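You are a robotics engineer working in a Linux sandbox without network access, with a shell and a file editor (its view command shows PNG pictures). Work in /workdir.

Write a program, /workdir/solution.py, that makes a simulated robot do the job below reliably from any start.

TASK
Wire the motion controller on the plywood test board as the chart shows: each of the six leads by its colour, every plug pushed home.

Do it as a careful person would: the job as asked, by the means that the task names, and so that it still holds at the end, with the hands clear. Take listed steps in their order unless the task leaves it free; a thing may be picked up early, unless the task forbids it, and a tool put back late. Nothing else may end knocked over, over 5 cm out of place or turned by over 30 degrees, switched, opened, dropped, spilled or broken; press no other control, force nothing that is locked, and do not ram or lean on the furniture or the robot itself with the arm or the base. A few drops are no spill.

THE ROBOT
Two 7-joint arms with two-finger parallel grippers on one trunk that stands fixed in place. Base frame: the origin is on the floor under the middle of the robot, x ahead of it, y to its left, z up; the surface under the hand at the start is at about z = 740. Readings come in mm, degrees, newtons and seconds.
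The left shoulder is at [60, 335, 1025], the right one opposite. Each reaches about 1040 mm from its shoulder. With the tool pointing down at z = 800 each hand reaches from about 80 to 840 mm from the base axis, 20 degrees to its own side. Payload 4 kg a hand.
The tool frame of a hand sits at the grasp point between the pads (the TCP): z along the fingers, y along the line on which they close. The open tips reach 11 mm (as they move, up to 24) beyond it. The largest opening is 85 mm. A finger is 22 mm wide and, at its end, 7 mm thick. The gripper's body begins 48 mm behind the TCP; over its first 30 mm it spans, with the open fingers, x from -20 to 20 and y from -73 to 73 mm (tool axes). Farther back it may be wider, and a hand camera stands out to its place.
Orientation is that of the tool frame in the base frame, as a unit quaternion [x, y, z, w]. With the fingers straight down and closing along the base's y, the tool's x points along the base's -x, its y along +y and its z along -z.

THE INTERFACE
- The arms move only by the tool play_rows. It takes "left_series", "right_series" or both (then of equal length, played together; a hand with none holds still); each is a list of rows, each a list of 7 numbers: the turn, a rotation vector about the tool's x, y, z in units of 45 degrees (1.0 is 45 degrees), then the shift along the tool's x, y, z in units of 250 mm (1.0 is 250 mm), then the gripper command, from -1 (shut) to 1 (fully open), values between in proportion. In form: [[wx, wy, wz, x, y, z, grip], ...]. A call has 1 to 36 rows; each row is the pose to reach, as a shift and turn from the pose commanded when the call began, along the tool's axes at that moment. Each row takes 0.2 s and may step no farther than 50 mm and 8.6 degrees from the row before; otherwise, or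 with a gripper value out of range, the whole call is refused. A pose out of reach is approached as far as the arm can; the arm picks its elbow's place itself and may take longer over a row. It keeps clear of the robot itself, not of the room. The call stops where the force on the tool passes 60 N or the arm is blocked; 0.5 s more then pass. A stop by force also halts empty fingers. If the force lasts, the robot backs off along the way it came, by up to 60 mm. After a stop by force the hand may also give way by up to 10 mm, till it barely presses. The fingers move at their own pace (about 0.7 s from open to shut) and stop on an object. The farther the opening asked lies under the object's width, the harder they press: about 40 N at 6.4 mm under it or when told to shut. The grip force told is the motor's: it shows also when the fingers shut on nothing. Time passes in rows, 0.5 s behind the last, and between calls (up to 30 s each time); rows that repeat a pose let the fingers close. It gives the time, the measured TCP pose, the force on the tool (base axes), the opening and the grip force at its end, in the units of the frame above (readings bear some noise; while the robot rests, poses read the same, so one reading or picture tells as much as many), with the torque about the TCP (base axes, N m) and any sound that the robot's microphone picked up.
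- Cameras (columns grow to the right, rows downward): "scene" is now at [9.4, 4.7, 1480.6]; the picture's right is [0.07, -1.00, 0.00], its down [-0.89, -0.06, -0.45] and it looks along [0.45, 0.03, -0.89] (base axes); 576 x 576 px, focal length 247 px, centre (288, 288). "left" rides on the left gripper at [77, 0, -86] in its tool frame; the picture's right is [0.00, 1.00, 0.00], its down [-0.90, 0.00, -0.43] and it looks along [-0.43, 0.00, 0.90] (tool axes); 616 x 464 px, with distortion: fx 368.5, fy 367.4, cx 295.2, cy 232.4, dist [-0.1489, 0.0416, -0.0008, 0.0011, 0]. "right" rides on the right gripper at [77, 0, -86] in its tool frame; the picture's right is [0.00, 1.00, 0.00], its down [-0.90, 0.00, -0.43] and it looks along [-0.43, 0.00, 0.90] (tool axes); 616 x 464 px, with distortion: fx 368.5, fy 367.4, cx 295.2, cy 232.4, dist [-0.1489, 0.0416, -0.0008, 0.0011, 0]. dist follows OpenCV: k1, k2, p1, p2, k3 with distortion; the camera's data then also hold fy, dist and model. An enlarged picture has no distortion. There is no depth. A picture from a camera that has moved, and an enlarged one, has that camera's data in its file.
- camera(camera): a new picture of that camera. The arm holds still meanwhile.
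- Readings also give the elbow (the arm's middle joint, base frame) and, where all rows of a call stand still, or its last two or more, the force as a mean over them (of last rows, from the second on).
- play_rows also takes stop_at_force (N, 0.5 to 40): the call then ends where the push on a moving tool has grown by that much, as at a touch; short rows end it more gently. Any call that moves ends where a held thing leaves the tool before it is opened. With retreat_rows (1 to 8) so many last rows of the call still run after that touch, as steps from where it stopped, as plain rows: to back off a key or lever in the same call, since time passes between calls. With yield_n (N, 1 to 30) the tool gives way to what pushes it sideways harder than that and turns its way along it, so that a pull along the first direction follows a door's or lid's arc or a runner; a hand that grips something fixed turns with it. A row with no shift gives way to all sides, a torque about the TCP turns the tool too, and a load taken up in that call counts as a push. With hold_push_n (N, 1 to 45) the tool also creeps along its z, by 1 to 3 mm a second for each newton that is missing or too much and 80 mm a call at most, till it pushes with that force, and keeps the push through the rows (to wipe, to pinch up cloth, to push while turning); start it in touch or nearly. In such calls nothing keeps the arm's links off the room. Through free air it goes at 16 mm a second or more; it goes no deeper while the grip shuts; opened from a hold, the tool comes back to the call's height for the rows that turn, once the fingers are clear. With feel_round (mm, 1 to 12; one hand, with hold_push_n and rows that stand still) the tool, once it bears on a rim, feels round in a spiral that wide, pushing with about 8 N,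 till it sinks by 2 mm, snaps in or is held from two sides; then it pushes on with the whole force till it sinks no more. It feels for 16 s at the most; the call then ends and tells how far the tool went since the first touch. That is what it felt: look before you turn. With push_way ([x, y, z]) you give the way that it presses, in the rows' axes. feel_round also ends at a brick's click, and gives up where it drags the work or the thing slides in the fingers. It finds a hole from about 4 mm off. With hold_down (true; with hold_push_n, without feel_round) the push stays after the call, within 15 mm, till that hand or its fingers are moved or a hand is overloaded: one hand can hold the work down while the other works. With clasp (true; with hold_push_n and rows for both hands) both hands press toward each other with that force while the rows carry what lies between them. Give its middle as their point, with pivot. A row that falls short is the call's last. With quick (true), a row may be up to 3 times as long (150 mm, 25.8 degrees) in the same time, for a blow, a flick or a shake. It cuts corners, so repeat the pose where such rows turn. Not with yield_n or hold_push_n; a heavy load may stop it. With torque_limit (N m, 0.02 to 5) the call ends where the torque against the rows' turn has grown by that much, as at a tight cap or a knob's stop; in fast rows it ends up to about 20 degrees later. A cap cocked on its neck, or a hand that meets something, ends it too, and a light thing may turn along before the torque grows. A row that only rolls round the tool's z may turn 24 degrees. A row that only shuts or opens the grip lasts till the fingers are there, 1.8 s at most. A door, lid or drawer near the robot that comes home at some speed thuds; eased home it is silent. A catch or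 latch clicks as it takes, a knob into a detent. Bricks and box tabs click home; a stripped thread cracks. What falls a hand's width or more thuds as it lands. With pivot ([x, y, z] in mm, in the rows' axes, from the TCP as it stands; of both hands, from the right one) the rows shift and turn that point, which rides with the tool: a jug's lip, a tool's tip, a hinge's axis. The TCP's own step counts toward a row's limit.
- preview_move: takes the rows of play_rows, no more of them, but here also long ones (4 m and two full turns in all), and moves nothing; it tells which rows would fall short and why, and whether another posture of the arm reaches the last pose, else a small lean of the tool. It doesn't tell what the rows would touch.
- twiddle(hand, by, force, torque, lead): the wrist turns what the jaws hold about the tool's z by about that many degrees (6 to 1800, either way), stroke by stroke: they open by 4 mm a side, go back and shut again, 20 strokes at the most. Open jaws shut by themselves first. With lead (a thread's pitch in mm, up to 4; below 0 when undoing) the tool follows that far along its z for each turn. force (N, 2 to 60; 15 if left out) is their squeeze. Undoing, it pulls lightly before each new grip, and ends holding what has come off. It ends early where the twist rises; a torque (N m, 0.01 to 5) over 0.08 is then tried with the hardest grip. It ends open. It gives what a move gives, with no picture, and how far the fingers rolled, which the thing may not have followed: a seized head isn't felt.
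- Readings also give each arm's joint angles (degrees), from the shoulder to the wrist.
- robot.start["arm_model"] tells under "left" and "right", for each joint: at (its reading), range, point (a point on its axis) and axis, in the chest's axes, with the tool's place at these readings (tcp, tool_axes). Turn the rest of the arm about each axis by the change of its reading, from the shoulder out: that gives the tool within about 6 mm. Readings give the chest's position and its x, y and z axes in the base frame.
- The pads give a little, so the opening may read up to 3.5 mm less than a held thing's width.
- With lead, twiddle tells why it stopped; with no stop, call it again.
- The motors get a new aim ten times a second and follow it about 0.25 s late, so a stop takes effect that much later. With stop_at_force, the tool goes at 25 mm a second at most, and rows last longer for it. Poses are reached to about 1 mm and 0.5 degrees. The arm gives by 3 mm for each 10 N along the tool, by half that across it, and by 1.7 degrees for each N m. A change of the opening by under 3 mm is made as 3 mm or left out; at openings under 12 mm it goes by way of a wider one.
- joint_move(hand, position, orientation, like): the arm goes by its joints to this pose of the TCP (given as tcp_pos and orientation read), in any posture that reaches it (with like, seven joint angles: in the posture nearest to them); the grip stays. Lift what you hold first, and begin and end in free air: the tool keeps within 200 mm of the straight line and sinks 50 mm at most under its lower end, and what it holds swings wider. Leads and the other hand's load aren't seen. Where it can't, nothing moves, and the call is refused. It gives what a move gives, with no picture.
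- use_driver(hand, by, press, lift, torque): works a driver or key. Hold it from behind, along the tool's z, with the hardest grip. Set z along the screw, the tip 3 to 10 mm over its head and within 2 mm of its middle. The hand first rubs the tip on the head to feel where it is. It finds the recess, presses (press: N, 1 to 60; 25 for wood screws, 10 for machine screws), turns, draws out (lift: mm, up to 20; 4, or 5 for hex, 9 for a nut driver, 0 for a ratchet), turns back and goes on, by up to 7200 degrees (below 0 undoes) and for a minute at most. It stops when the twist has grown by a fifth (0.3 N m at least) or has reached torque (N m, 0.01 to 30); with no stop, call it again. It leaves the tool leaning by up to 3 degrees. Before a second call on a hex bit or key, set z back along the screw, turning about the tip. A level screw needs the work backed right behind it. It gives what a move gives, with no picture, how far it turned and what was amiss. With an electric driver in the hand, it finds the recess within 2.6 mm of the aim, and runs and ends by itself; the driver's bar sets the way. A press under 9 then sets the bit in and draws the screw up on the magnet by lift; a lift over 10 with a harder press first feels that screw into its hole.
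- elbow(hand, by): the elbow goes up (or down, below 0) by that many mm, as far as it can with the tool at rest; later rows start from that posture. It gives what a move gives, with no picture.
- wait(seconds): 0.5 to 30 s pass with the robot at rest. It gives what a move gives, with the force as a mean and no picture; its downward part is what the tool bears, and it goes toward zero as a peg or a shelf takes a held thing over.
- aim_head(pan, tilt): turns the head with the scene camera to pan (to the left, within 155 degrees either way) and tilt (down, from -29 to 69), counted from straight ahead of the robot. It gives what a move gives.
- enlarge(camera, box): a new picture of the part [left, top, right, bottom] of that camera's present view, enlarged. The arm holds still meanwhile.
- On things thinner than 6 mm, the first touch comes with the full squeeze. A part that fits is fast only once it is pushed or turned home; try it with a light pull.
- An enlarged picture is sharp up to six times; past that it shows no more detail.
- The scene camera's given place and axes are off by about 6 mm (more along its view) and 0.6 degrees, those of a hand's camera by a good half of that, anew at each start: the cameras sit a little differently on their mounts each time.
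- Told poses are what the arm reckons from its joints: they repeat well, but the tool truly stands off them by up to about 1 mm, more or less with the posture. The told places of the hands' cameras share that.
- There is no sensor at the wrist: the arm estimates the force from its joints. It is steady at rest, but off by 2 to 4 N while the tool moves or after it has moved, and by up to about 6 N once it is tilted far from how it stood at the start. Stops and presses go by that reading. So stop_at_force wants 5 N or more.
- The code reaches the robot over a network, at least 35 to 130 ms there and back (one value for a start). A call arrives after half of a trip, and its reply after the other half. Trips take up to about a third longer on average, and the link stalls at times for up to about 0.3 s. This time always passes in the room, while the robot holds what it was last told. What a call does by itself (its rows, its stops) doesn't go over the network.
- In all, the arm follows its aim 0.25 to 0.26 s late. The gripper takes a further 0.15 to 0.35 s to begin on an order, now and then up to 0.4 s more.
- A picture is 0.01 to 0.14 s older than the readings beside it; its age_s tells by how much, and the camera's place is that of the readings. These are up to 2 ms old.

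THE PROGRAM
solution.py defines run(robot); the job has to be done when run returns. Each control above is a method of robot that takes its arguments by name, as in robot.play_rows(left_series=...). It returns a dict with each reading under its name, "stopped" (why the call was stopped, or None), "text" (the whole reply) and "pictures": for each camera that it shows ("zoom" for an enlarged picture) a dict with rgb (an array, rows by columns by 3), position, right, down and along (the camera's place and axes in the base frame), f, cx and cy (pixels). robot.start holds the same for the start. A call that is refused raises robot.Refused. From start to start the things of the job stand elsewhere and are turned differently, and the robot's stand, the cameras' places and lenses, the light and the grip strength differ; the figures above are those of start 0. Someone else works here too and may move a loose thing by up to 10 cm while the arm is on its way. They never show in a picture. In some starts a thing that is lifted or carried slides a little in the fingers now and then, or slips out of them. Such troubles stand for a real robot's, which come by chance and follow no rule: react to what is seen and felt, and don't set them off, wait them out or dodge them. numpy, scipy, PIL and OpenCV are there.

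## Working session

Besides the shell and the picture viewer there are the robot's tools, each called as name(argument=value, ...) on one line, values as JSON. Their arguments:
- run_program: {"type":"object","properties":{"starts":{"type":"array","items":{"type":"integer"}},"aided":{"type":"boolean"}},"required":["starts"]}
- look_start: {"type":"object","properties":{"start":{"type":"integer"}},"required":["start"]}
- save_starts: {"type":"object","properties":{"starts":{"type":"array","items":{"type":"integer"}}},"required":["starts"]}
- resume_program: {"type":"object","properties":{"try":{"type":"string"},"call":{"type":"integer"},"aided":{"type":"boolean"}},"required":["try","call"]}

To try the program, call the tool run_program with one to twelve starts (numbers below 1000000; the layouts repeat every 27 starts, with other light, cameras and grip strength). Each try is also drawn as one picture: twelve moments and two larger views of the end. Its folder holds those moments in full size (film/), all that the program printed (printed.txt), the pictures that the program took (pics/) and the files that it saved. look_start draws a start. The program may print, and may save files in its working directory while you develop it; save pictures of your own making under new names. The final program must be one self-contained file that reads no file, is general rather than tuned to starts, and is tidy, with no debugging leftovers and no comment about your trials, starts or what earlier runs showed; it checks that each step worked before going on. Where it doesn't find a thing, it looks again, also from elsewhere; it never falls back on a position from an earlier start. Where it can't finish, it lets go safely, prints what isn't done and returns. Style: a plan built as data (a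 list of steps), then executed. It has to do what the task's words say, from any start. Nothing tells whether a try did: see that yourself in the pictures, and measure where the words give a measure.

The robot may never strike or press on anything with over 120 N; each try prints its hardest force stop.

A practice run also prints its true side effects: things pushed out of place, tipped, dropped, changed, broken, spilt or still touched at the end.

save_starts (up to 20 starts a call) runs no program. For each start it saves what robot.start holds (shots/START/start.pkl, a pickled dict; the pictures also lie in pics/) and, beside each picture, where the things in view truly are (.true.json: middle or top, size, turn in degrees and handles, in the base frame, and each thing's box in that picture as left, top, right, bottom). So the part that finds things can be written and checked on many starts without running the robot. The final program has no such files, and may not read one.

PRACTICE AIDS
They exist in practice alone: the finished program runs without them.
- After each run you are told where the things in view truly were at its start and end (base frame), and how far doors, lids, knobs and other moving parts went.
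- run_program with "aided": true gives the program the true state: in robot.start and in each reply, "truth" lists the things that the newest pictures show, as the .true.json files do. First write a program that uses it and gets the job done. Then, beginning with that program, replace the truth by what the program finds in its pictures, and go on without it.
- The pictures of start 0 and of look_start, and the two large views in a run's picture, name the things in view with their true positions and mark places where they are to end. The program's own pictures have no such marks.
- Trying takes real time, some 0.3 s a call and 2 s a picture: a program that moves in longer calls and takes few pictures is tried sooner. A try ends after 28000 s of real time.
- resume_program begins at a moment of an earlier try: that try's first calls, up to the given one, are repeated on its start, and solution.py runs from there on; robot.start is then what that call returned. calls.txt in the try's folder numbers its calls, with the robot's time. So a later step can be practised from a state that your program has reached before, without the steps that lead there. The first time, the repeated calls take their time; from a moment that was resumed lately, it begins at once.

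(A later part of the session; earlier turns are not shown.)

```bash
cd /workdir; cat src/c_picture.py src/d_things.py
```

```text
# ---------------------------------------------------------------- pictures

# Tints are log(R/G) and log(B/G) less those of the table, which cancels shadows and colour casts.
TINTS = {'table': (0.0, 0.0), 'neutral': (0.21, -0.21), 'plywood': (0.33, -0.5), 'teal': (-0.18, -0.24),
         'red': (1.3, -0.35), 'green': (-0.42, -0.66), 'blue': (-0.28, 0.4), 'yellow': (0.41, -1.2)}


class Picture:
    """A camera's picture together with the camera's place."""

    def __init__(self, data, shift=np.zeros(3), table_colour=None):
        self.rgb = cv2.GaussianBlur(np.asarray(data['rgb'], np.float32), (0, 0), 0.8)
        self.size = self.rgb.shape[1::-1]
        self.place = np.array(data['position'], float) + shift
        self.axes = np.column_stack([data['right'], data['down'], data['along']]).astype(float)
        self.focal = np.array([data['f'], data.get('fy', data['f'])], float)
        self.centre = np.array([data['cx'], data['cy']], float)
        self.lens = np.array(data.get('dist', np.zeros(5)), float)
        self.table_colour = table_colour

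    def scale(self, points):
        """Pixels per mm at the depth of the points."""
        return self.focal[0] / np.maximum((points - self.place) @ self.axes[:, 2], 1.0)

    def project(self, points):
        seen = (points - self.place) @ self.axes
        flat = seen[..., :2] / np.maximum(seen[..., 2:], 1.0)
        r2 = np.minimum((flat ** 2).sum(-1, keepdims=True), 2.0)
        return flat * (1 + self.lens[0] * r2 + self.lens[1] * r2 ** 2) * self.focal + self.centre

    def shows(self, points, margin=3):
        pixels = self.project(points)
        return np.all((pixels > margin) & (pixels < np.array(self.size) - 1 - margin), axis=-1)

    def sample(self, image, points):
        """The values that an image of this view has at a two-dimensional array of points."""
        pixels = self.project(points).astype(np.float32)
        return cv2.remap(image, pixels, None, cv2.INTER_LINEAR, borderMode=cv2.BORDER_REPLICATE)

    def colour_at(self, points):
        """The typical log colour at the points, taken from the bluer half of them."""
        colours = np.log(self.sample(self.rgb, points)[self.shows(points)] + 3)
        blueness = colours[:, 2] - colours[:, 0]
        return np.median(colours[blueness >= np.percentile(blueness, 30)], axis=0)

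    def differs_from(self, other):
        """Whether something has moved between two pictures of the same view."""
        change = cv2.GaussianBlur(self.rgb - other.rgb * (self.rgb.mean() / other.rgb.mean()), (0, 0), 1.5)
        return np.count_nonzero(np.abs(change).max(2) > 12) > 150

    def darkness(self):
        return -np.log(self.rgb.mean(2) + 5) / 0.6

    def likeness(self, colour):
        """For each pixel, from 0 to 1, how surely it has the named colour."""
        rgb = cv2.GaussianBlur(self.rgb, (0, 0), 0.8)
        logs = np.log(rgb + 3)
        logs[..., 2] += (logs[..., 2] - logs[..., 1]) * np.clip((rgb[..., 1] - 235) / 15, 0, 1)     # overexposure pales yellow
        logs -= self.table_colour
        tint, bright = logs[..., [0, 2]] - logs[..., [1]], logs.mean(2)

        def likelier(own, other):
            step = np.subtract(own, other)
            return ((tint - other) @ step / (step @ step) - 0.3) / 0.4

        name = 'neutral' if colour in ('white', 'black') else colour
        tests = {other: likelier(TINTS[name], TINTS[other]) for other in TINTS if other != name}
        if name != colour:                    # told apart by the brightness of the table round about
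            table = self.likeness('table') * np.clip((bright + 0.9) / 0.3, 0, 1)
            bright = bright - cv2.blur(bright * table, (61, 61)) / (cv2.blur(table, (61, 61)) + 0.01)
            tests['opposite'] = 1 + (bright if colour == 'white' else -bright) / 0.3
        if colour == 'white':                 # both mirror the table with their flanks
            tests['table'] += 0.2
        elif colour == 'black':
            tests['table'] = np.maximum(tests['table'], (-bright - 0.4) / 0.3)
            tests.update({other: likelier(np.divide(TINTS[name], 2), TINTS[other]) for other in ('teal', 'blue')})
        return np.clip(np.min(list(tests.values()), axis=0), 0, 1).astype(np.float32)


# A shape is known by its outline in a view: points on it, their outward directions and their tangents.
Outline = namedtuple('Outline', 'points outward along')
Pose = namedtuple('Pose', 'place axes')


def joined(outlines):
    return Outline(*map(np.vstack, zip(*outlines)))


def rigid(own):
    """The outline, for any view and pose, of a shape whose edges are fixed in it."""
    return lambda picture, pose: Outline(pose.place + own.points @ pose.axes.T, own.outward @ pose.axes.T,
                                         own.along @ pose.axes.T)


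def straight_edge(start, end, outward, spacing=1.5):
    count = max(1, round(np.linalg.norm(end - start) / spacing))
    points = start + (end - start) * ((np.arange(count) + 0.5) / count)[:, None]
    return Outline(points, np.tile(unit(outward), (count, 1)), np.tile(unit(end - start), (count, 1)))


def grid(*spans):
    """All combinations of offsets, each given as (reach, step)."""
    steps = [np.arange(-round(reach / step), round(reach / step) + 1) * step for reach, step in spans]
    return np.stack(np.meshgrid(*steps, indexing='ij'), -1).reshape(-1, len(spans))


def contrast(picture, like, outline, shifts, inside=1.5, outside=1.5):
    """For each shift of an outline, how much more `like` there is just inside it than just outside."""
    scores = []
    for some in np.array_split(shifts, 1 + len(shifts) // 4000):
        points = outline.points + some[:, None]
        step = (picture.sample(like, points - inside * outline.outward)
                - picture.sample(like, points + outside * outline.outward))
        scores.append(np.clip(step, -1, 1).mean(1))
    return np.concatenate(scores)


def shift_to_edges(picture, outline):
    """The shift across a view that lays an outline best on edges of any colour."""
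    shifts, logs = grid((10, 0.5), (10, 0.5)) @ picture.axes[:, :2].T, np.log(picture.rgb + 5)
    inner, outer = (picture.sample(logs, outline.points + shifts[:, None] + gap * outline.outward) for gap in (-0.5, 0.5))
    return shifts[np.minimum(np.linalg.norm(inner - outer, axis=2), 0.25).mean(1).argmax()]


def find_edges(picture, like, outline, reach):
    """Where the picture's edge lies outward of each outline point, and how clear that edge is."""
    pixel = 1 / np.median(picture.scale(outline.points))
    step = pixel / 2
    gate = round(max(0.3, 1.5 * pixel) / step)
    offsets = np.arange(-round(reach / step) - gate - 2, round(reach / step) + gate + 3) * step
    points = outline.points[:, None] + offsets[:, None] * outline.outward[:, None]
    colours, likes = picture.sample(picture.rgb, points), picture.sample(like, points)
    slope = np.linalg.norm(np.gradient(colours, axis=1), axis=2)[:, gate:-gate]
    clear = np.clip(likes[:, :-2 * gate] - likes[:, 2 * gate:], 0, 1)
    rows, best = np.arange(len(slope)), 1 + (np.sqrt(slope) * clear)[:, 1:-1].argmax(1)
    for _ in range(2):
        best = np.clip(best - 1 + np.argmax([slope[rows, best + k] for k in (-1, 0, 1)], axis=0), 1, slope.shape[1] - 2)
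    before, top, after = (slope[rows, best + k] for k in (-1, 0, 1))
    between = np.clip((after - before) / np.maximum(2 * (2 * top - before - after), 1e-6), -0.5, 0.5)
    return offsets[gate + best] + between * step, clear[rows, best] * picture.shows(outline.points), pixel


def fit_outline(views, outline_of, pose, leeway, reaches=(2.5, 1.5, 0.8, 0.5)):
    """Move a pose till the shape's outline lies on the edges of the views.

    `leeway` is how far the pose may be off along and about its own axes.
    Returns the pose and the share of the outline that has found an edge.
    """
    first, stiffness = pose, np.diag(1 / np.r_[leeway[:3], np.radians(leeway[3:])] ** 2)
    for reach in reaches:
        rows, gaps, clear, noise = [], [], [], []
        for picture, like in views:
            outline = outline_of(picture, pose)
            offset, clarity, pixel = find_edges(picture, like, outline, reach)
            normal = np.cross(outline.points - picture.place, outline.along)
            normal /= np.linalg.norm(normal, axis=1, keepdims=True)
            rows.append(np.hstack([normal @ first.axes, np.cross(outline.points - pose.place, normal) @ first.axes]))
            gaps.append(offset * (normal * outline.outward).sum(1))
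            clear.append(np.clip((clarity - 0.15) / 0.35, 0, 1))
            noise.append(np.full(len(offset), max(0.1, 0.7 * pixel)))
        rows, gaps, clear, noise = np.vstack(rows), *map(np.concatenate, (gaps, clear, noise))
        moved = np.r_[(pose.place - first.place) @ first.axes, np.radians(turn_vector(first.axes.T @ pose.axes))]
        change = np.zeros(6)
        for tolerance in (reach, reach / 2, reach / 4, reach / 6, reach / 8):
            weight = clear / (1 + ((gaps - rows @ change) / np.maximum(noise, tolerance)) ** 2) ** 2 / (2 * noise) ** 2
            change = np.linalg.solve((rows.T * weight) @ rows + stiffness, (rows.T * weight) @ gaps - stiffness @ moved)
        pose = Pose(pose.place + first.axes @ change[:3], turn(first.axes @ np.degrees(change[3:])) @ pose.axes)
    return pose, float(np.mean((clear > 0.3) & (np.abs(gaps - rows @ change) < 2.5 * noise)))


# ---------------------------------------------------------------- the things and how they are found

# A plug's pose lies in the front face of its body: x across its width, y across its height, z along its nose.
# Its body is a box with rounded bevels: on the long edges, and how far in and how far back at the ends.
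PlugKind = namedtuple('PlugKind', 'width height length bevels rounding nose hole')
BLOCK = PlugKind(width=14.0, height=15.0, length=26.5, bevels=(0.75, 1.7, 0.8), rounding=0.6, nose=13.0, hole=(9.1, 13.1))
JACK = PlugKind(width=12.0, height=13.0, length=25.3, bevels=(2.0, 1.0, 2.15), rounding=1.3, nose=14.0, hole=(4.5,))
BARREL = JACK._replace(nose=10.0, hole=(6.6,))
BODY_LENGTH, SLEEVE_LENGTH = 26.0, 9.0

# The board's pose lies in the middle of the controller's row of sockets.
SOCKETS = {'X': (0, 105, 0), 'Y': (0, 63, 0), 'Z': (0, 21, 0),
           'LIMIT': (0, -21, 0), 'PROBE': (0, -63, 0), 'POWER': (0, -105, 0),
           'Z MOTOR': (110, 146, 30), 'X MOTOR': (110, 88, 30), 'Y MOTOR': (110, 30, 30),
           'SUPPLY': (104, -32, 6), 'SENSOR': (108, -92, -2), 'PLATE': (104, -148, -8)}
BOARD_HEIGHT = 42.0         # of the controller's top over the table
BOARD_MIDDLE, BOARD_HALF_SIZE = np.array([60, 0]), np.array([105, 178])

# The chart, in the order in which the left hand always leans over sockets that are still empty.
Lead = namedtuple('Lead', 'colour kind controller device')
CHART = [Lead('white', JACK, 'PROBE', 'PLATE'),
         Lead('yellow', JACK, 'LIMIT', 'SENSOR'),
         Lead('black', BARREL, 'POWER', 'SUPPLY'),
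         Lead('green', BLOCK, 'Y', 'Y MOTOR'),
         Lead('red', BLOCK, 'X', 'X MOTOR'),
         Lead('blue', BLOCK, 'Z', 'Z MOTOR')]

FINGER_TIP, FINGER_HALF_WIDTH = 23.6, 11.0


def plug_outline(kind):
    """The outline of a plug's body and of the sleeve behind it."""
    (edge, inset, back), signs = kind.bevels, grid(*[(1, 1)] * 3)
    signs, half = signs[np.all(signs != 0, axis=1)], np.array([kind.width, kind.height, kind.length]) / 2 - kind.rounding
    cuts = [edge, 0, back], [0, edge, back], [edge + 0.6 * inset, inset, 0], [inset, edge + 0.6 * inset, 0]
    core = np.vstack([signs * (half - cut) for cut in cuts]) - [0, 0, BODY_LENGTH / 2]

    def outline(picture, pose):
        corners = pose.place + core @ pose.axes.T
        middle, nose = corners.mean(0), pose.axes[:, 2]
        ring = cv2.convexHull(picture.project(corners).astype(np.float32), returnPoints=False)[:, 0]
        edges = []
        for start, end in zip(corners[ring], corners[np.roll(ring, -1)]):
            outward = unit(np.cross(start - picture.place, end - start))
            outward *= np.sign(outward @ (start - middle))
            edges.append(straight_edge(start + kind.rounding * outward, end + kind.rounding * outward, outward))
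        body = joined(edges)
        side = unit(np.cross(middle - picture.place, nose))
        backward = np.cross(unit(middle - picture.place), side)
        bare = (np.abs((body.points - middle) @ side) > 4.8) | (body.outward @ backward < 0.3)
        end = pose.place - nose * (BODY_LENGTH + SLEEVE_LENGTH)
        sleeve = [straight_edge(end + s * 2.75, end + s * 3.3 + nose * 4.5, s) for s in (side, -side)]
        return joined([Outline(*(part[bare] for part in body)), *sleeve])
    return outline


def socket_outline(sockets):
    """The outline of the holes of sockets, each given as its place in the pose's axes and its size."""
    parts = []
    for place, hole in sockets:
        if len(hole) == 2:
            for out, along in ((AHEAD, LEFT), (-AHEAD, LEFT), (LEFT, AHEAD), (-LEFT, AHEAD)):
                middle, half = place + out * np.r_[hole, 0] / 2, along * (np.r_[hole, 0] / 2 - 0.6)
                parts.append(straight_edge(middle - half, middle + half, out))
        else:
            out = turn(np.arange(0, 360, 15)[:, None] * UP) @ AHEAD
            parts.append(Outline(place + out * hole[0] / 2, out, np.cross(UP, out)))
    return rigid(joined(parts))


def finger_outline(opening):
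    """The outline of the fingertips as their own hand's camera sees them."""
    x, tip, parts = FINGER_HALF_WIDTH, FINGER_TIP, []
    for s in (-1, 1):
        inner = s * opening / 2
        for start, end, out in (((x - 0.6, inner + s, tip - 2.2), (x - 0.6, inner + 7 * s, tip - 2.2), (0.87, 0, 0.5)),
                                ((x - 5, inner, tip), (5 - x, inner, tip), (0, -s, 0)),
                                ((-x, inner, tip - 5), (-x, inner, tip - 25), (0, -s, 0))):
            parts.append(straight_edge(np.array(start), np.array(end), out, 0.5 if out[0] else 1.0))
    return rigid(joined(parts))


def fit_fingers(picture, tool, opening):
    """The pose at which a hand's camera sees its own fingertips, and how well they fit."""
    like, outline = picture.darkness() + 0.8 * picture.likeness('neutral'), finger_outline(opening)
    shifts = grid((10, 1), (9, 0.75), (16, 1.5)) @ tool.axes.T
    best = shifts[contrast(picture, like, outline(picture, tool), shifts, 0.8, 0.8).argmax()]
    return fit_outline([(picture, like)], outline, Pose(tool.place + best, tool.axes), [20] * 3 + [0.01] * 3,
                       (1.2, 1.0, 0.8, 0.5))


def spot_board(picture, table_z):
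    """The board's rough pose from the teal controller with plywood around it, and how sure that is."""
    x, y = np.meshgrid(np.arange(300, 900, 2.0), np.arange(-400, 500, 2.0), indexing='ij')
    points = np.dstack([x, y, np.full_like(x, table_z + BOARD_HEIGHT)])
    teal, wood = np.zeros((2, 81, 181), np.float32)
    teal[25:56, 30:151] = 1
    wood[57:66, 15:166] = wood[20:56, 12:26] = wood[20:56, 155:169] = 1
    score = sum(cv2.filter2D(picture.sample(picture.likeness(colour), points), -1, mask / mask.sum())
                for colour, mask in (('teal', teal), ('plywood', wood))) / 2
    return Pose(points.reshape(-1, 3)[score.argmax()], np.eye(3)), float(score.max())


def fit_board(pictures, board):
    """The board's pose from the holes of all its sockets, and how well they fit."""
    outline = socket_outline([(np.array(SOCKETS[name], float), lead.kind.hole)
                              for lead in CHART for name in (lead.controller, lead.device)])
    views = [(picture, picture.darkness()) for picture in pictures]
    for span, yaws in (((30, 2.0), (0,)), ((4, 1.0), np.arange(-3, 3.1, 0.75))):
        shifts, trials = grid(span, span, (6, 3)), []
        for yaw in yaws:
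            axes = turn(UP * yaw) @ board.axes
            few = Outline(*(part[::3] for part in outline(None, Pose(board.place, axes))))
            score = sum(contrast(picture, like, few, shifts, 2.0, span[1]) for picture, like in views)
            trials.append((score.max(), Pose(board.place + shifts[score.argmax()], axes)))
        board = max(trials, key=lambda trial: trial[0])[1]
    return fit_outline(views, outline, board, [10, 10, 10, 0.01, 0.01, 3], (2.0, 1.5, 1.0, 1.0))


def fit_socket(pictures, socket, hole):
    """A socket's pose from close pictures, near where it is expected, and how well it fits."""
    outline, trials = socket_outline([(np.zeros(3), hole)]), []
    shifts = grid((9, 0.4), (9, 0.4), (4 * (len(pictures) > 1), 1))
    for sign in (1, -1):                      # a hole is dark unless it mirrors a lamp
        views = [(picture, sign * picture.darkness()) for picture in pictures]
        score = sum(contrast(picture, cv2.GaussianBlur(like, (0, 0), 0.2 * picture.scale(socket.place)),
                             outline(picture, socket), shifts, 0.8, 0.35) for picture, like in views)
        trials.append((score.max() * (1 if sign > 0 else 0.6), views, shifts[score.argmax()]))
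    _, views, shift = max(trials, key=lambda trial: trial[0])
    leeway = [5, 5, 3 if len(pictures) > 1 else 0.01, 0.01, 0.01, 0.5]
    return fit_outline(views, outline, Pose(socket.place + shift, socket.axes), leeway, (0.8, 0.5, 0.4))


def is_empty(picture, socket, lead):
    """Whether a picture shows a socket's open hole within its metal rim."""
    seen, support = fit_socket([picture], socket, lead.kind.hole)
    rim = socket_outline([(np.zeros(3), lead.kind.hole)])(picture, seen)
    hole, metal = picture.sample(picture.darkness(), rim.points + np.multiply.outer([-1.0, 0.35], rim.outward))
    return support > 0.7 and np.percentile(np.abs(hole - metal), 25) > 0.8 and np.linalg.norm(seen.place - socket.place) < 4


def lying(centre, yaw):
    """The pose of a plug that lies with its body's centre at a place."""
    nose = turn(UP * yaw) @ AHEAD
    return Pose(centre + nose * BODY_LENGTH / 2, np.column_stack([np.cross(UP, nose), UP, nose]))


def upright(front, side):
    """The pose of a plug with its nose down and its x toward a side."""
    return Pose(front, leaning(side))


def rolled(plug, angle):
    """A plug's pose turned about its nose."""
    return Pose(plug.place, plug.axes @ turn(UP * angle))


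def flanks(plug):
    """A plug's pose with each of its flanks in turn as its x."""
    return [rolled(plug, angle) for angle in (0, 90, 180, 270)]


def roll_of(plug, side):
    """By how much a hanging plug's x is turned away from a side."""
    return wrapped(tilt_and_yaw(plug.axes)[1] - bearing(side))


def tilt_of(plug):
    """A hanging plug's tilt about its own axes: sideways, in pitch, and none about its nose."""
    return tilt_and_yaw(plug.axes)[0] @ plug.axes


def followed(plug, limits):
    """A hanging plug's pose with no more tilt than a hand may follow."""
    tilt = tilt_of(plug)
    return Pose(plug.place, plug.axes @ turn(-tilt) @ turn(np.clip(tilt, *limits)))


def misfit(plug, limits):
    """By how much a hanging plug is tilted farther than the hand follows and the grasp makes up for."""
    tilt = tilt_of(plug)
    return np.linalg.norm(tilt - np.clip(tilt, *np.add(limits, [(-8, -12, -1), (8, 8, 1)])))


def centre_of(plug):
    return plug.place - plug.axes[:, 2] * BODY_LENGTH / 2


def spot_plugs(picture, lead, table_z, allowed):
    """The plugs of a lead that lie on the table where `allowed` holds, with their scores, best first."""
    like, table = picture.likeness(lead.colour), picture.likeness('table')
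    x, y = np.meshgrid(np.arange(150, 1100, 1.5), np.arange(-750, 850, 1.5), indexing='ij')
    points = np.dstack([x, y, np.full_like(x, table_z + lead.kind.height / 2)])
    flat = picture.sample(like, points) * picture.shows(points) * allowed(points)
    near = cv2.dilate(flat, np.ones((7, 7)))
    blob = cv2.GaussianBlur(flat, (0, 0), 3) - cv2.blur(flat, (31, 31))
    blob *= cv2.blur(picture.sample(table, points), (31, 31)) > 0.3
    outline, shifts, found = plug_outline(lead.kind), grid((7.5, 1.5), (7.5, 1.5), (0, 1)), []
    probes = np.array([np.outer([22, 28, 34], UP),                # where no cord should be, and where it may leave
                       *(np.outer([7, 13, 19], turn(LEFT * kink) @ -UP) - 35 * UP for kink in (-45, -22, 0, 22, 45))])
    for _ in range(8):
        row, column = np.unravel_index(blob.argmax(), blob.shape)
        if blob[row, column] < 0.25:
            break
        cv2.circle(blob, (int(column), int(row)), 8, 0, -1)
        trials = []
        for yaw in range(0, 360, 12):
            pose = lying(points[row, column], yaw)
            score = contrast(picture, like, outline(picture, pose), shifts, 2.0, 2.6)
            pose = Pose(pose.place + shifts[score.argmax()], pose.axes)
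            cells = np.round((pose.place + probes @ pose.axes.T - points[0, 0])[..., :2] / 1.5)
            ahead, *behind = near[tuple(np.clip(cells, 0, np.array(near.shape) - 1).astype(int).T)].mean(0)
            trials.append((score.max() + 0.15 * (max(behind) - ahead - 1), pose))
        score, pose = max(trials, key=lambda trial: trial[0])
        inside = centre_of(pose) + grid((3, 1.5), (0, 1), (9, 1.5)) @ pose.axes.T
        found.append((score * min(1.0, picture.sample(like, inside[None]).mean() / 0.8), pose))
    kept = []
    for score, pose in sorted(found, key=lambda trial: -trial[0]):
        if score > 0.4 and not any(overlap(other, pose) for _, other in kept):
            kept.append((score, pose))
    kept = [(score + 0.2 * any(side_by_side(pose, other) for _, other in kept), pose) for score, pose in kept]
    return sorted((trial for trial in kept if trial[0] > 0.6), key=lambda trial: -trial[0])[:2]


def overlap(plug, other):
    """Whether two finds are too close to be two plugs."""
    across, _, along = np.abs((centre_of(other) - centre_of(plug)) @ plug.axes)
    return across < 10.5 and along < 24


def side_by_side(plug, other):
    """Whether two plugs lie so close that the flanks between them do not show."""
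    across, _, along = np.abs((centre_of(other) - centre_of(plug)) @ plug.axes)
    return 10 < across < 23 and along < 15 and abs(plug.axes[:, 2] @ other.axes[:, 2]) > 0.8


def turned(plug, vector):
    """A plug's pose turned about its body's centre."""
    axes = turn(vector) @ plug.axes
    return Pose(centre_of(plug) + axes[:, 2] * BODY_LENGTH / 2, axes)


def search_plug(views, outline, plug, turns, shifts, gap):
    """Of all the turns and shifts of a plug, the one that the views bear out best."""
    trials = [turned(plug, vector) for vector in turns]
    scores = np.array([sum(contrast(picture, like, outline(picture, trial), shifts, gap, gap) for picture, like in views)
                       for trial in trials])
    trial, shift = np.unravel_index(scores.argmax(), scores.shape)
    return Pose(trials[trial].place + shifts[shift], trials[trial].axes)


def spot_hanging(views, kind, expected, reach):
    """The pose of a plug that hangs within reach of an expected one, and how well it fits the views."""
    shifts, votes = grid(*[(reach, 2.5)] * 3), 1.0
    points = (centre_of(expected) + shifts).reshape(round(len(shifts) ** (1 / 3)), -1, 3)
    for picture, like in views:
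        narrow, wide = (cv2.GaussianBlur(like, (0, 0), mm * picture.scale(expected.place)) for mm in (3.5, 12))
        votes = np.minimum(votes, (picture.sample(narrow - wide, points) * picture.shows(points)).ravel())
    tilts, fits = [tilt for tilt in grid((75, 15), (75, 15), (0, 1)) if np.linalg.norm(tilt) < 80], []
    while len(fits) < 3 and not any(support > 0.8 for _, support in fits):
        shift = shifts[votes.argmax()]
        votes[np.linalg.norm(shifts - shift, axis=1) < 25] = -1
        plug = search_plug(views, plug_outline(kind), Pose(expected.place + shift, expected.axes), tilts,
                           grid(*[(8, 2)] * 3), 1.5)
        fits.append(fit_plug(views, kind, plug))
    return max(fits, key=lambda fit: fit[1])


def fit_plug(views, kind, plug):
    """A plug's pose near an expected one, at any roll, and how well it fits."""
    outline, fits = plug_outline(kind), []
    for roll in range(-90, 90, 15):
        trial = search_plug(views, outline, plug, [plug.axes[:, 2] * roll], grid(*[(4, 1)] * 3), 1.0)
        fits.append(fit_outline(views, outline, trial, [9, 9, 9, 15, 15, 15], (3, 3, 2, 1.2, 0.8, 0.5)))
    return max(fits, key=lambda fit: fit[1])
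```

```bash
cd /workdir; cat src/b_motion.py
```

```text
# ---------------------------------------------------------------- the arms

WRIST_BACK = 310.0          # from the TCP back to the wrist joint
WRIST_REACH = 255.0, 705.0  # usable distances from the shoulder to the wrist
OPEN, SHUT = 85.0, 0.0
ROWS_PER_CALL = 36
DEGREES_PER_ROW = 8.0
OVERSTRAIN = 1e4
ROWS_PER_SWING = 6          # the period of a hanging lead

# The grasp for pushing: the tool leans against the plug, so that the cord leaves past the gripper's back.
LEAN = 35.0
GRASPED_FRONT = np.array([6.45, 0.0, 32.0])          # the plug's front in the tool's axes


def crowding(poses, other):
    """By how much a hand, on its way through poses, comes too near the other's wrist and the forearm above it."""
    spine = np.array([[0, 0, 0], [77, 0, -86], [0, 0, -150], [0, 0, -WRIST_BACK]])
    points = np.vstack([place + spine @ axes.T for place, axes in poses])
    forearm = other.place - WRIST_BACK * other.axes[:, 2] + np.outer(np.arange(0, 301, 50), UP)
    return max(0.0, 140 - np.linalg.norm(points[:, None] - forearm, axis=2).min())


class Chain:
    """The joint model of one arm."""

    def __init__(self, start, hand):
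        model = start['arm_model'][hand]
        chest = np.array(start['chest axes'], float).T
        origin = np.array(start['chest position'], float)
        self.at = np.array(model['at'], float)
        self.low, self.high = np.array(model['range'], float).T
        self.points = np.array(model['point']) @ chest.T + origin
        self.axes = np.array([unit(a) for a in model['axis']]) @ chest.T
        self.tcp = chest @ model['tcp'] + origin
        self.tool = Rotation.from_matrix(chest @ np.array(model['tool_axes']).T).as_matrix()
        self.shoulder = self.points[1]

    def forward(self, angles):
        """The TCP, the tool axes, and the joints' points and axes."""
        spin, shift, points, axes = np.eye(3), np.zeros(3), [], []
        for own, point, axis in zip(turn(self.axes * (angles - self.at)[:, None]), self.points, self.axes):
            points.append(spin @ point + shift)
            axes.append(spin @ axis)
            shift = shift + spin @ (point - own @ point)
            spin = spin @ own
        return spin @ self.tcp + shift, spin @ self.tool, np.array(points), np.array(axes)

    def inverse(self, place, axes, angles):
        """The posture nearest to the given one that has this pose, or None."""
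        for _ in range(40):
            tcp, tool, points, hinges = self.forward(angles)
            error = np.r_[(place - tcp) / 200, np.radians(turn_vector(axes @ tool.T))]
            if np.linalg.norm(error) < 2e-3:
                return angles
            jacobian = np.vstack([np.cross(hinges, tcp - points).T / 200, hinges.T])
            step = np.degrees(jacobian.T @ np.linalg.solve(jacobian @ jacobian.T + 2e-3 * np.eye(6), error))
            angles = angles + step * min(1.0, 20 / np.abs(step).max())
        return None

    def reaches(self, place, axes):
        """Whether the tool can have a pose, with neither the elbow nor the wrist at the end of its range."""
        direction = axes[:, 2]
        to_wrist = place - WRIST_BACK * direction - self.shoulder
        span, (upper, fore) = np.linalg.norm(to_wrist), np.linalg.norm(np.diff(self.points[1::2], axis=0), axis=1)
        if not WRIST_REACH[0] < span < WRIST_REACH[1]:
            return False
        bend = math.acos(to_wrist @ direction / span) - math.acos((span ** 2 + fore ** 2 - upper ** 2) / (2 * span * fore))
        return math.degrees(bend) < self.high[5] - 4

    def room(self, angles):
        """How far each joint is from the end of its range."""
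        return np.minimum(angles - self.low, self.high - angles)

    def elbow_up(self, place, axes):
        """The posture for this pose with the elbow on top and no joint flipped, or None."""
        to_wrist = place - WRIST_BACK * axes[:, 2] - self.shoulder
        first = bearing(to_wrist) * np.sign(self.axes[0, 2])
        found = [self.inverse(place, axes, np.array([first, 30, 0, 85, 0, 65, roll], float))
                 for roll in (-120, 0, 120)]
        found = [q for q in found if q is not None and q[5] > 0 and self.room(q).min() > 0]
        return max(found, key=lambda q: self.forward(q)[2][3, 2]) if found else None

    def strain(self, poses, angles):
        """How awkward it is to follow the poses from this posture; past OVERSTRAIN, the joints may not do it."""
        side, cost = np.sign(self.shoulder[1]), 0.0
        for place, axes in poses:
            following = self.inverse(place, axes, angles)
            if following is None:
                return OVERSTRAIN * len(poses)
            points, room = self.forward(following)[2], self.room(following)
            elbow_out = side * points[3, 1] - max(side * self.shoulder[1], side * points[5, 1])
            cost += (1 + (np.abs(following - angles).max() / 10) ** 2 + np.maximum(0, 12 - room).sum()
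                     + max(0.0, elbow_out - 40) + 10 * (following[5] < 5) + OVERSTRAIN * (room.min() < 0))
            angles = following
        return cost


class Arm:
    """One arm, with the pose that it was last told to have."""

    def __init__(self, cell, hand):
        self.cell, self.hand = cell, hand
        self.chain = Chain(cell.robot.start, hand)
        self.outward = LEFT * np.sign(self.chain.shoulder[1])
        self.side = LEFT if hand == 'left' else -AHEAD          # to which it leans when it pushes a plug
        self.opening = min(self.width, OPEN)
        self.camera_shift = np.zeros(3)
        self.held = None
        self.take_measured_pose()

    def reading(self, name):
        return np.array(self.cell.readings[f'{self.hand}_{name}'], float)

    @property
    def width(self):
        return float(self.reading('grip_width'))

    @property
    def measured(self):
        return self.reading('tcp_pos'), Rotation.from_quat(self.reading('orientation')).as_matrix()

    @property
    def front(self):
        """The front of a plug that it holds for pushing."""
        place, axes = self.measured
        return place + axes @ GRASPED_FRONT

    @property
    def is_turned_away(self):
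        """Whether it holds a plug for pushing, but with the camera to another side than its own."""
        return self.held.fit and self.held.axes[:, 0] @ self.side < 0.5

    def is_at(self, place, axes, distance, angle):
        """Whether the tool is within so many mm and degrees of a pose."""
        own = Pose(*self.measured)
        return np.linalg.norm(own.place - place) <= distance and np.linalg.norm(turn_vector(own.axes @ axes.T)) <= angle

    def take_measured_pose(self):
        self.place, self.axes = self.measured

    def within_reach(self, place, axes):
        """The axes, leant toward the shoulder or away from it as far as it takes to reach the place."""
        hinge = np.cross(level(place - self.chain.shoulder), UP)
        for angle in sorted(range(-20, 80, 2), key=abs):
            leant = turn(hinge * angle) @ axes
            if self.chain.reaches(place, leant):
                return leant
        raise Setback(f'the {self.hand} hand cannot reach {np.round(place)}')

    def routes(self, place, axes, step, rows):
        """Straight ways to a pose: yawing either way round, leant throughout or upright in between.

        With a lead in hand, the speed rises and falls over one period of its swing, which leaves it still.
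        """
        ramp = ROWS_PER_SWING if self.held else 1
        (tilt0, yaw0), (tilt1, yaw1) = tilt_and_yaw(self.axes), tilt_and_yaw(axes)
        short = wrapped(yaw1 - yaw0)
        for yaw in (short, short - math.copysign(360, short)):
            first, last = np.r_[tilt0, yaw0], np.r_[tilt1, yaw0 + yaw]
            for corners in ([first, last], [first, first * [0, 0, 0, 1], last * [0, 0, 0, 1], last]):
                corners = np.array(corners)
                legs = np.diff(corners, axis=0)
                tilts, yaws = np.linalg.norm(legs[:, :3], axis=1), np.abs(legs[:, 3])
                marks = np.r_[0, np.cumsum(np.sqrt(tilts ** 2 + tilts * yaws + yaws ** 2) + 1e-6)]
                count = math.ceil(max(1, rows - ramp + 1, marks[-1] / DEGREES_PER_ROW,
                                      np.linalg.norm(place - self.place) / step))
                shares = np.cumsum(np.convolve(np.ones(count), np.ones(ramp))) / (count * ramp)
                angles = np.column_stack([np.interp(shares * marks[-1], marks, c) for c in corners.T])
                yield [(self.place + (place - self.place) * s, from_tilt_and_yaw(a[:3], a[3]))
                       for s, a in zip(shares, angles)]

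    def route(self, place, axes, step, rows=1):
        """The easiest straight way to a pose, and its strain; with little yaw, the plain one if it will do at all."""
        angles, best, least = self.reading('joint angles'), None, math.inf
        little_yaw = abs(wrapped(tilt_and_yaw(axes)[1] - tilt_and_yaw(self.axes)[1])) < 60
        for poses in self.routes(place, axes, step, rows):
            cost = self.chain.strain(poses, angles)
            if cost < least:
                best, least = poses, cost
            if least < (OVERSTRAIN if little_yaw else 3 * len(poses)):
                break
        return best, least

    def rows(self, poses):
        return [[*(turn_vector(self.axes.T @ axes) / 45).tolist(), *(self.axes.T @ (place - self.place) / 250).tolist(),
                 2 * self.opening / OPEN - 1] for place, axes in poses]

    def move(self, place=None, axes=None, step=40.0, **options):
        place = self.place if place is None else place
        return self.cell.move({self: (place, self.axes if axes is None else axes)}, step, **options)

    def go(self, place, axes, step):
        """Go through free air to a pose: straight if the joints allow it."""
        if self.route(place, axes, step)[1] < OVERSTRAIN:
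            self.move(place, axes, step)
        else:
            self.swing_to(place, axes)

    def grip(self, opening):
        self.opening = opening
        return self.cell.play({self: [(self.place, self.axes)] * 2})

    def swing_to(self, place, axes):
        """Go to a pose by the joints, ending with the elbow on top."""
        posture = self.chain.elbow_up(place, axes)
        if posture is None:
            raise Setback(f'the {self.hand} arm has no posture for {np.round(place)}')
        self.cell.call('joint_move', hand=self.hand, position=place.tolist(),
                       orientation=Rotation.from_matrix(axes).as_quat().tolist(), like=posture.tolist())
        self.take_measured_pose()

    def look(self, at=None, field=None):
        """A picture from this hand, or an enlarged one that shows `field` mm around a point."""
        return self.cell.look(self.hand, at, field, self.measured[1] @ self.camera_shift)


class Cell:
    """The robot: its two arms, its cameras and its latest readings."""

    def __init__(self, robot):
        self.robot, self.readings = robot, robot.start
        self.left, self.right = self.arms = Arm(self, 'left'), Arm(self, 'right')
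        self.table_colour = {}

    def other(self, arm):
        return self.right if arm is self.left else self.left

    def call(self, tool, **arguments):
        try:
            self.readings = getattr(self.robot, tool)(**arguments)
        except self.robot.Refused as refusal:
            raise Setback(f'{tool} was refused: {refusal}') from None
        return self.readings

    def play(self, series, **options):
        """Play equally long lists of poses, one for each arm that moves, till they end or are stopped."""
        length = len(next(iter(series.values())))
        size = math.ceil(length / math.ceil(length / ROWS_PER_CALL))
        for first in range(0, length, size):
            part = {arm: poses[first:first + size] for arm, poses in series.items()}
            reply = self.call('play_rows', **{f'{arm.hand}_series': arm.rows(p) for arm, p in part.items()}, **options)
            for arm, poses in part.items():
                arm.place, arm.axes = poses[-1]
                if reply['stopped'] or not arm.is_at(*poses[-1], 3, 2):
                    arm.take_measured_pose()
            if reply['stopped']:
                break
        return reply

    def move(self, goals, step=40.0, **options):
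        """Move one arm or both in straight lines; only a stop that was asked for is in order."""
        for _ in range(2):
            series = {arm: arm.route(*goal, step)[0] for arm, goal in goals.items()}
            while min(map(len, series.values())) < (rows := max(map(len, series.values()))):
                series = {arm: poses if len(poses) == rows else arm.route(*goals[arm], step, rows)[0]
                          for arm, poses in series.items()}
            reply = self.play(series, **options)
            if 'stop_at_force' in options:
                return reply
            if reply['stopped']:
                raise Setback(reply['stopped'])
            short = [arm for arm, goal in goals.items() if not arm.is_at(*goal, 3, 2)]
            if not short:
                return reply
        if not all(arm.is_at(*goals[arm], 8, 5) for arm in short):
            raise Setback(f'the {short[0].hand} hand fell short of {np.round(goals[short[0]][0])}')
        return reply

    def look(self, camera, at=None, field=None, shift=np.zeros(3)):
        if at is None:
            return Picture(self.robot.camera(camera=camera)['pictures'][camera], shift, self.table_colour.get(camera))
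        view = self.view(camera, shift)
        size = np.array(view.size, float)
        half = size / 2 * np.clip(field * view.scale(at) / size[1], 1 / 6, 1)
        middle = np.clip(view.project(at), half, size - half)
        reply = self.robot.enlarge(camera=camera, box=np.r_[middle - half, middle + half].tolist())
        return Picture(reply['pictures']['zoom'], shift, self.table_colour.get(camera))

    def view(self, camera, shift):
        """Where a camera now is, reckoned from its first picture without taking another."""
        if camera == 'scene':
            return self.overview
        start, (place, axes) = self.robot.start, getattr(self, camera).measured
        moved = axes @ Rotation.from_quat(start[camera + '_orientation']).as_matrix().T
        data = dict(start['pictures'][camera])
        data['position'] = place + moved @ (np.array(data['position']) - start[camera + '_tcp_pos'])
        data.update({name: moved @ data[name] for name in ('right', 'down', 'along')})
        return Picture(data, shift)
```

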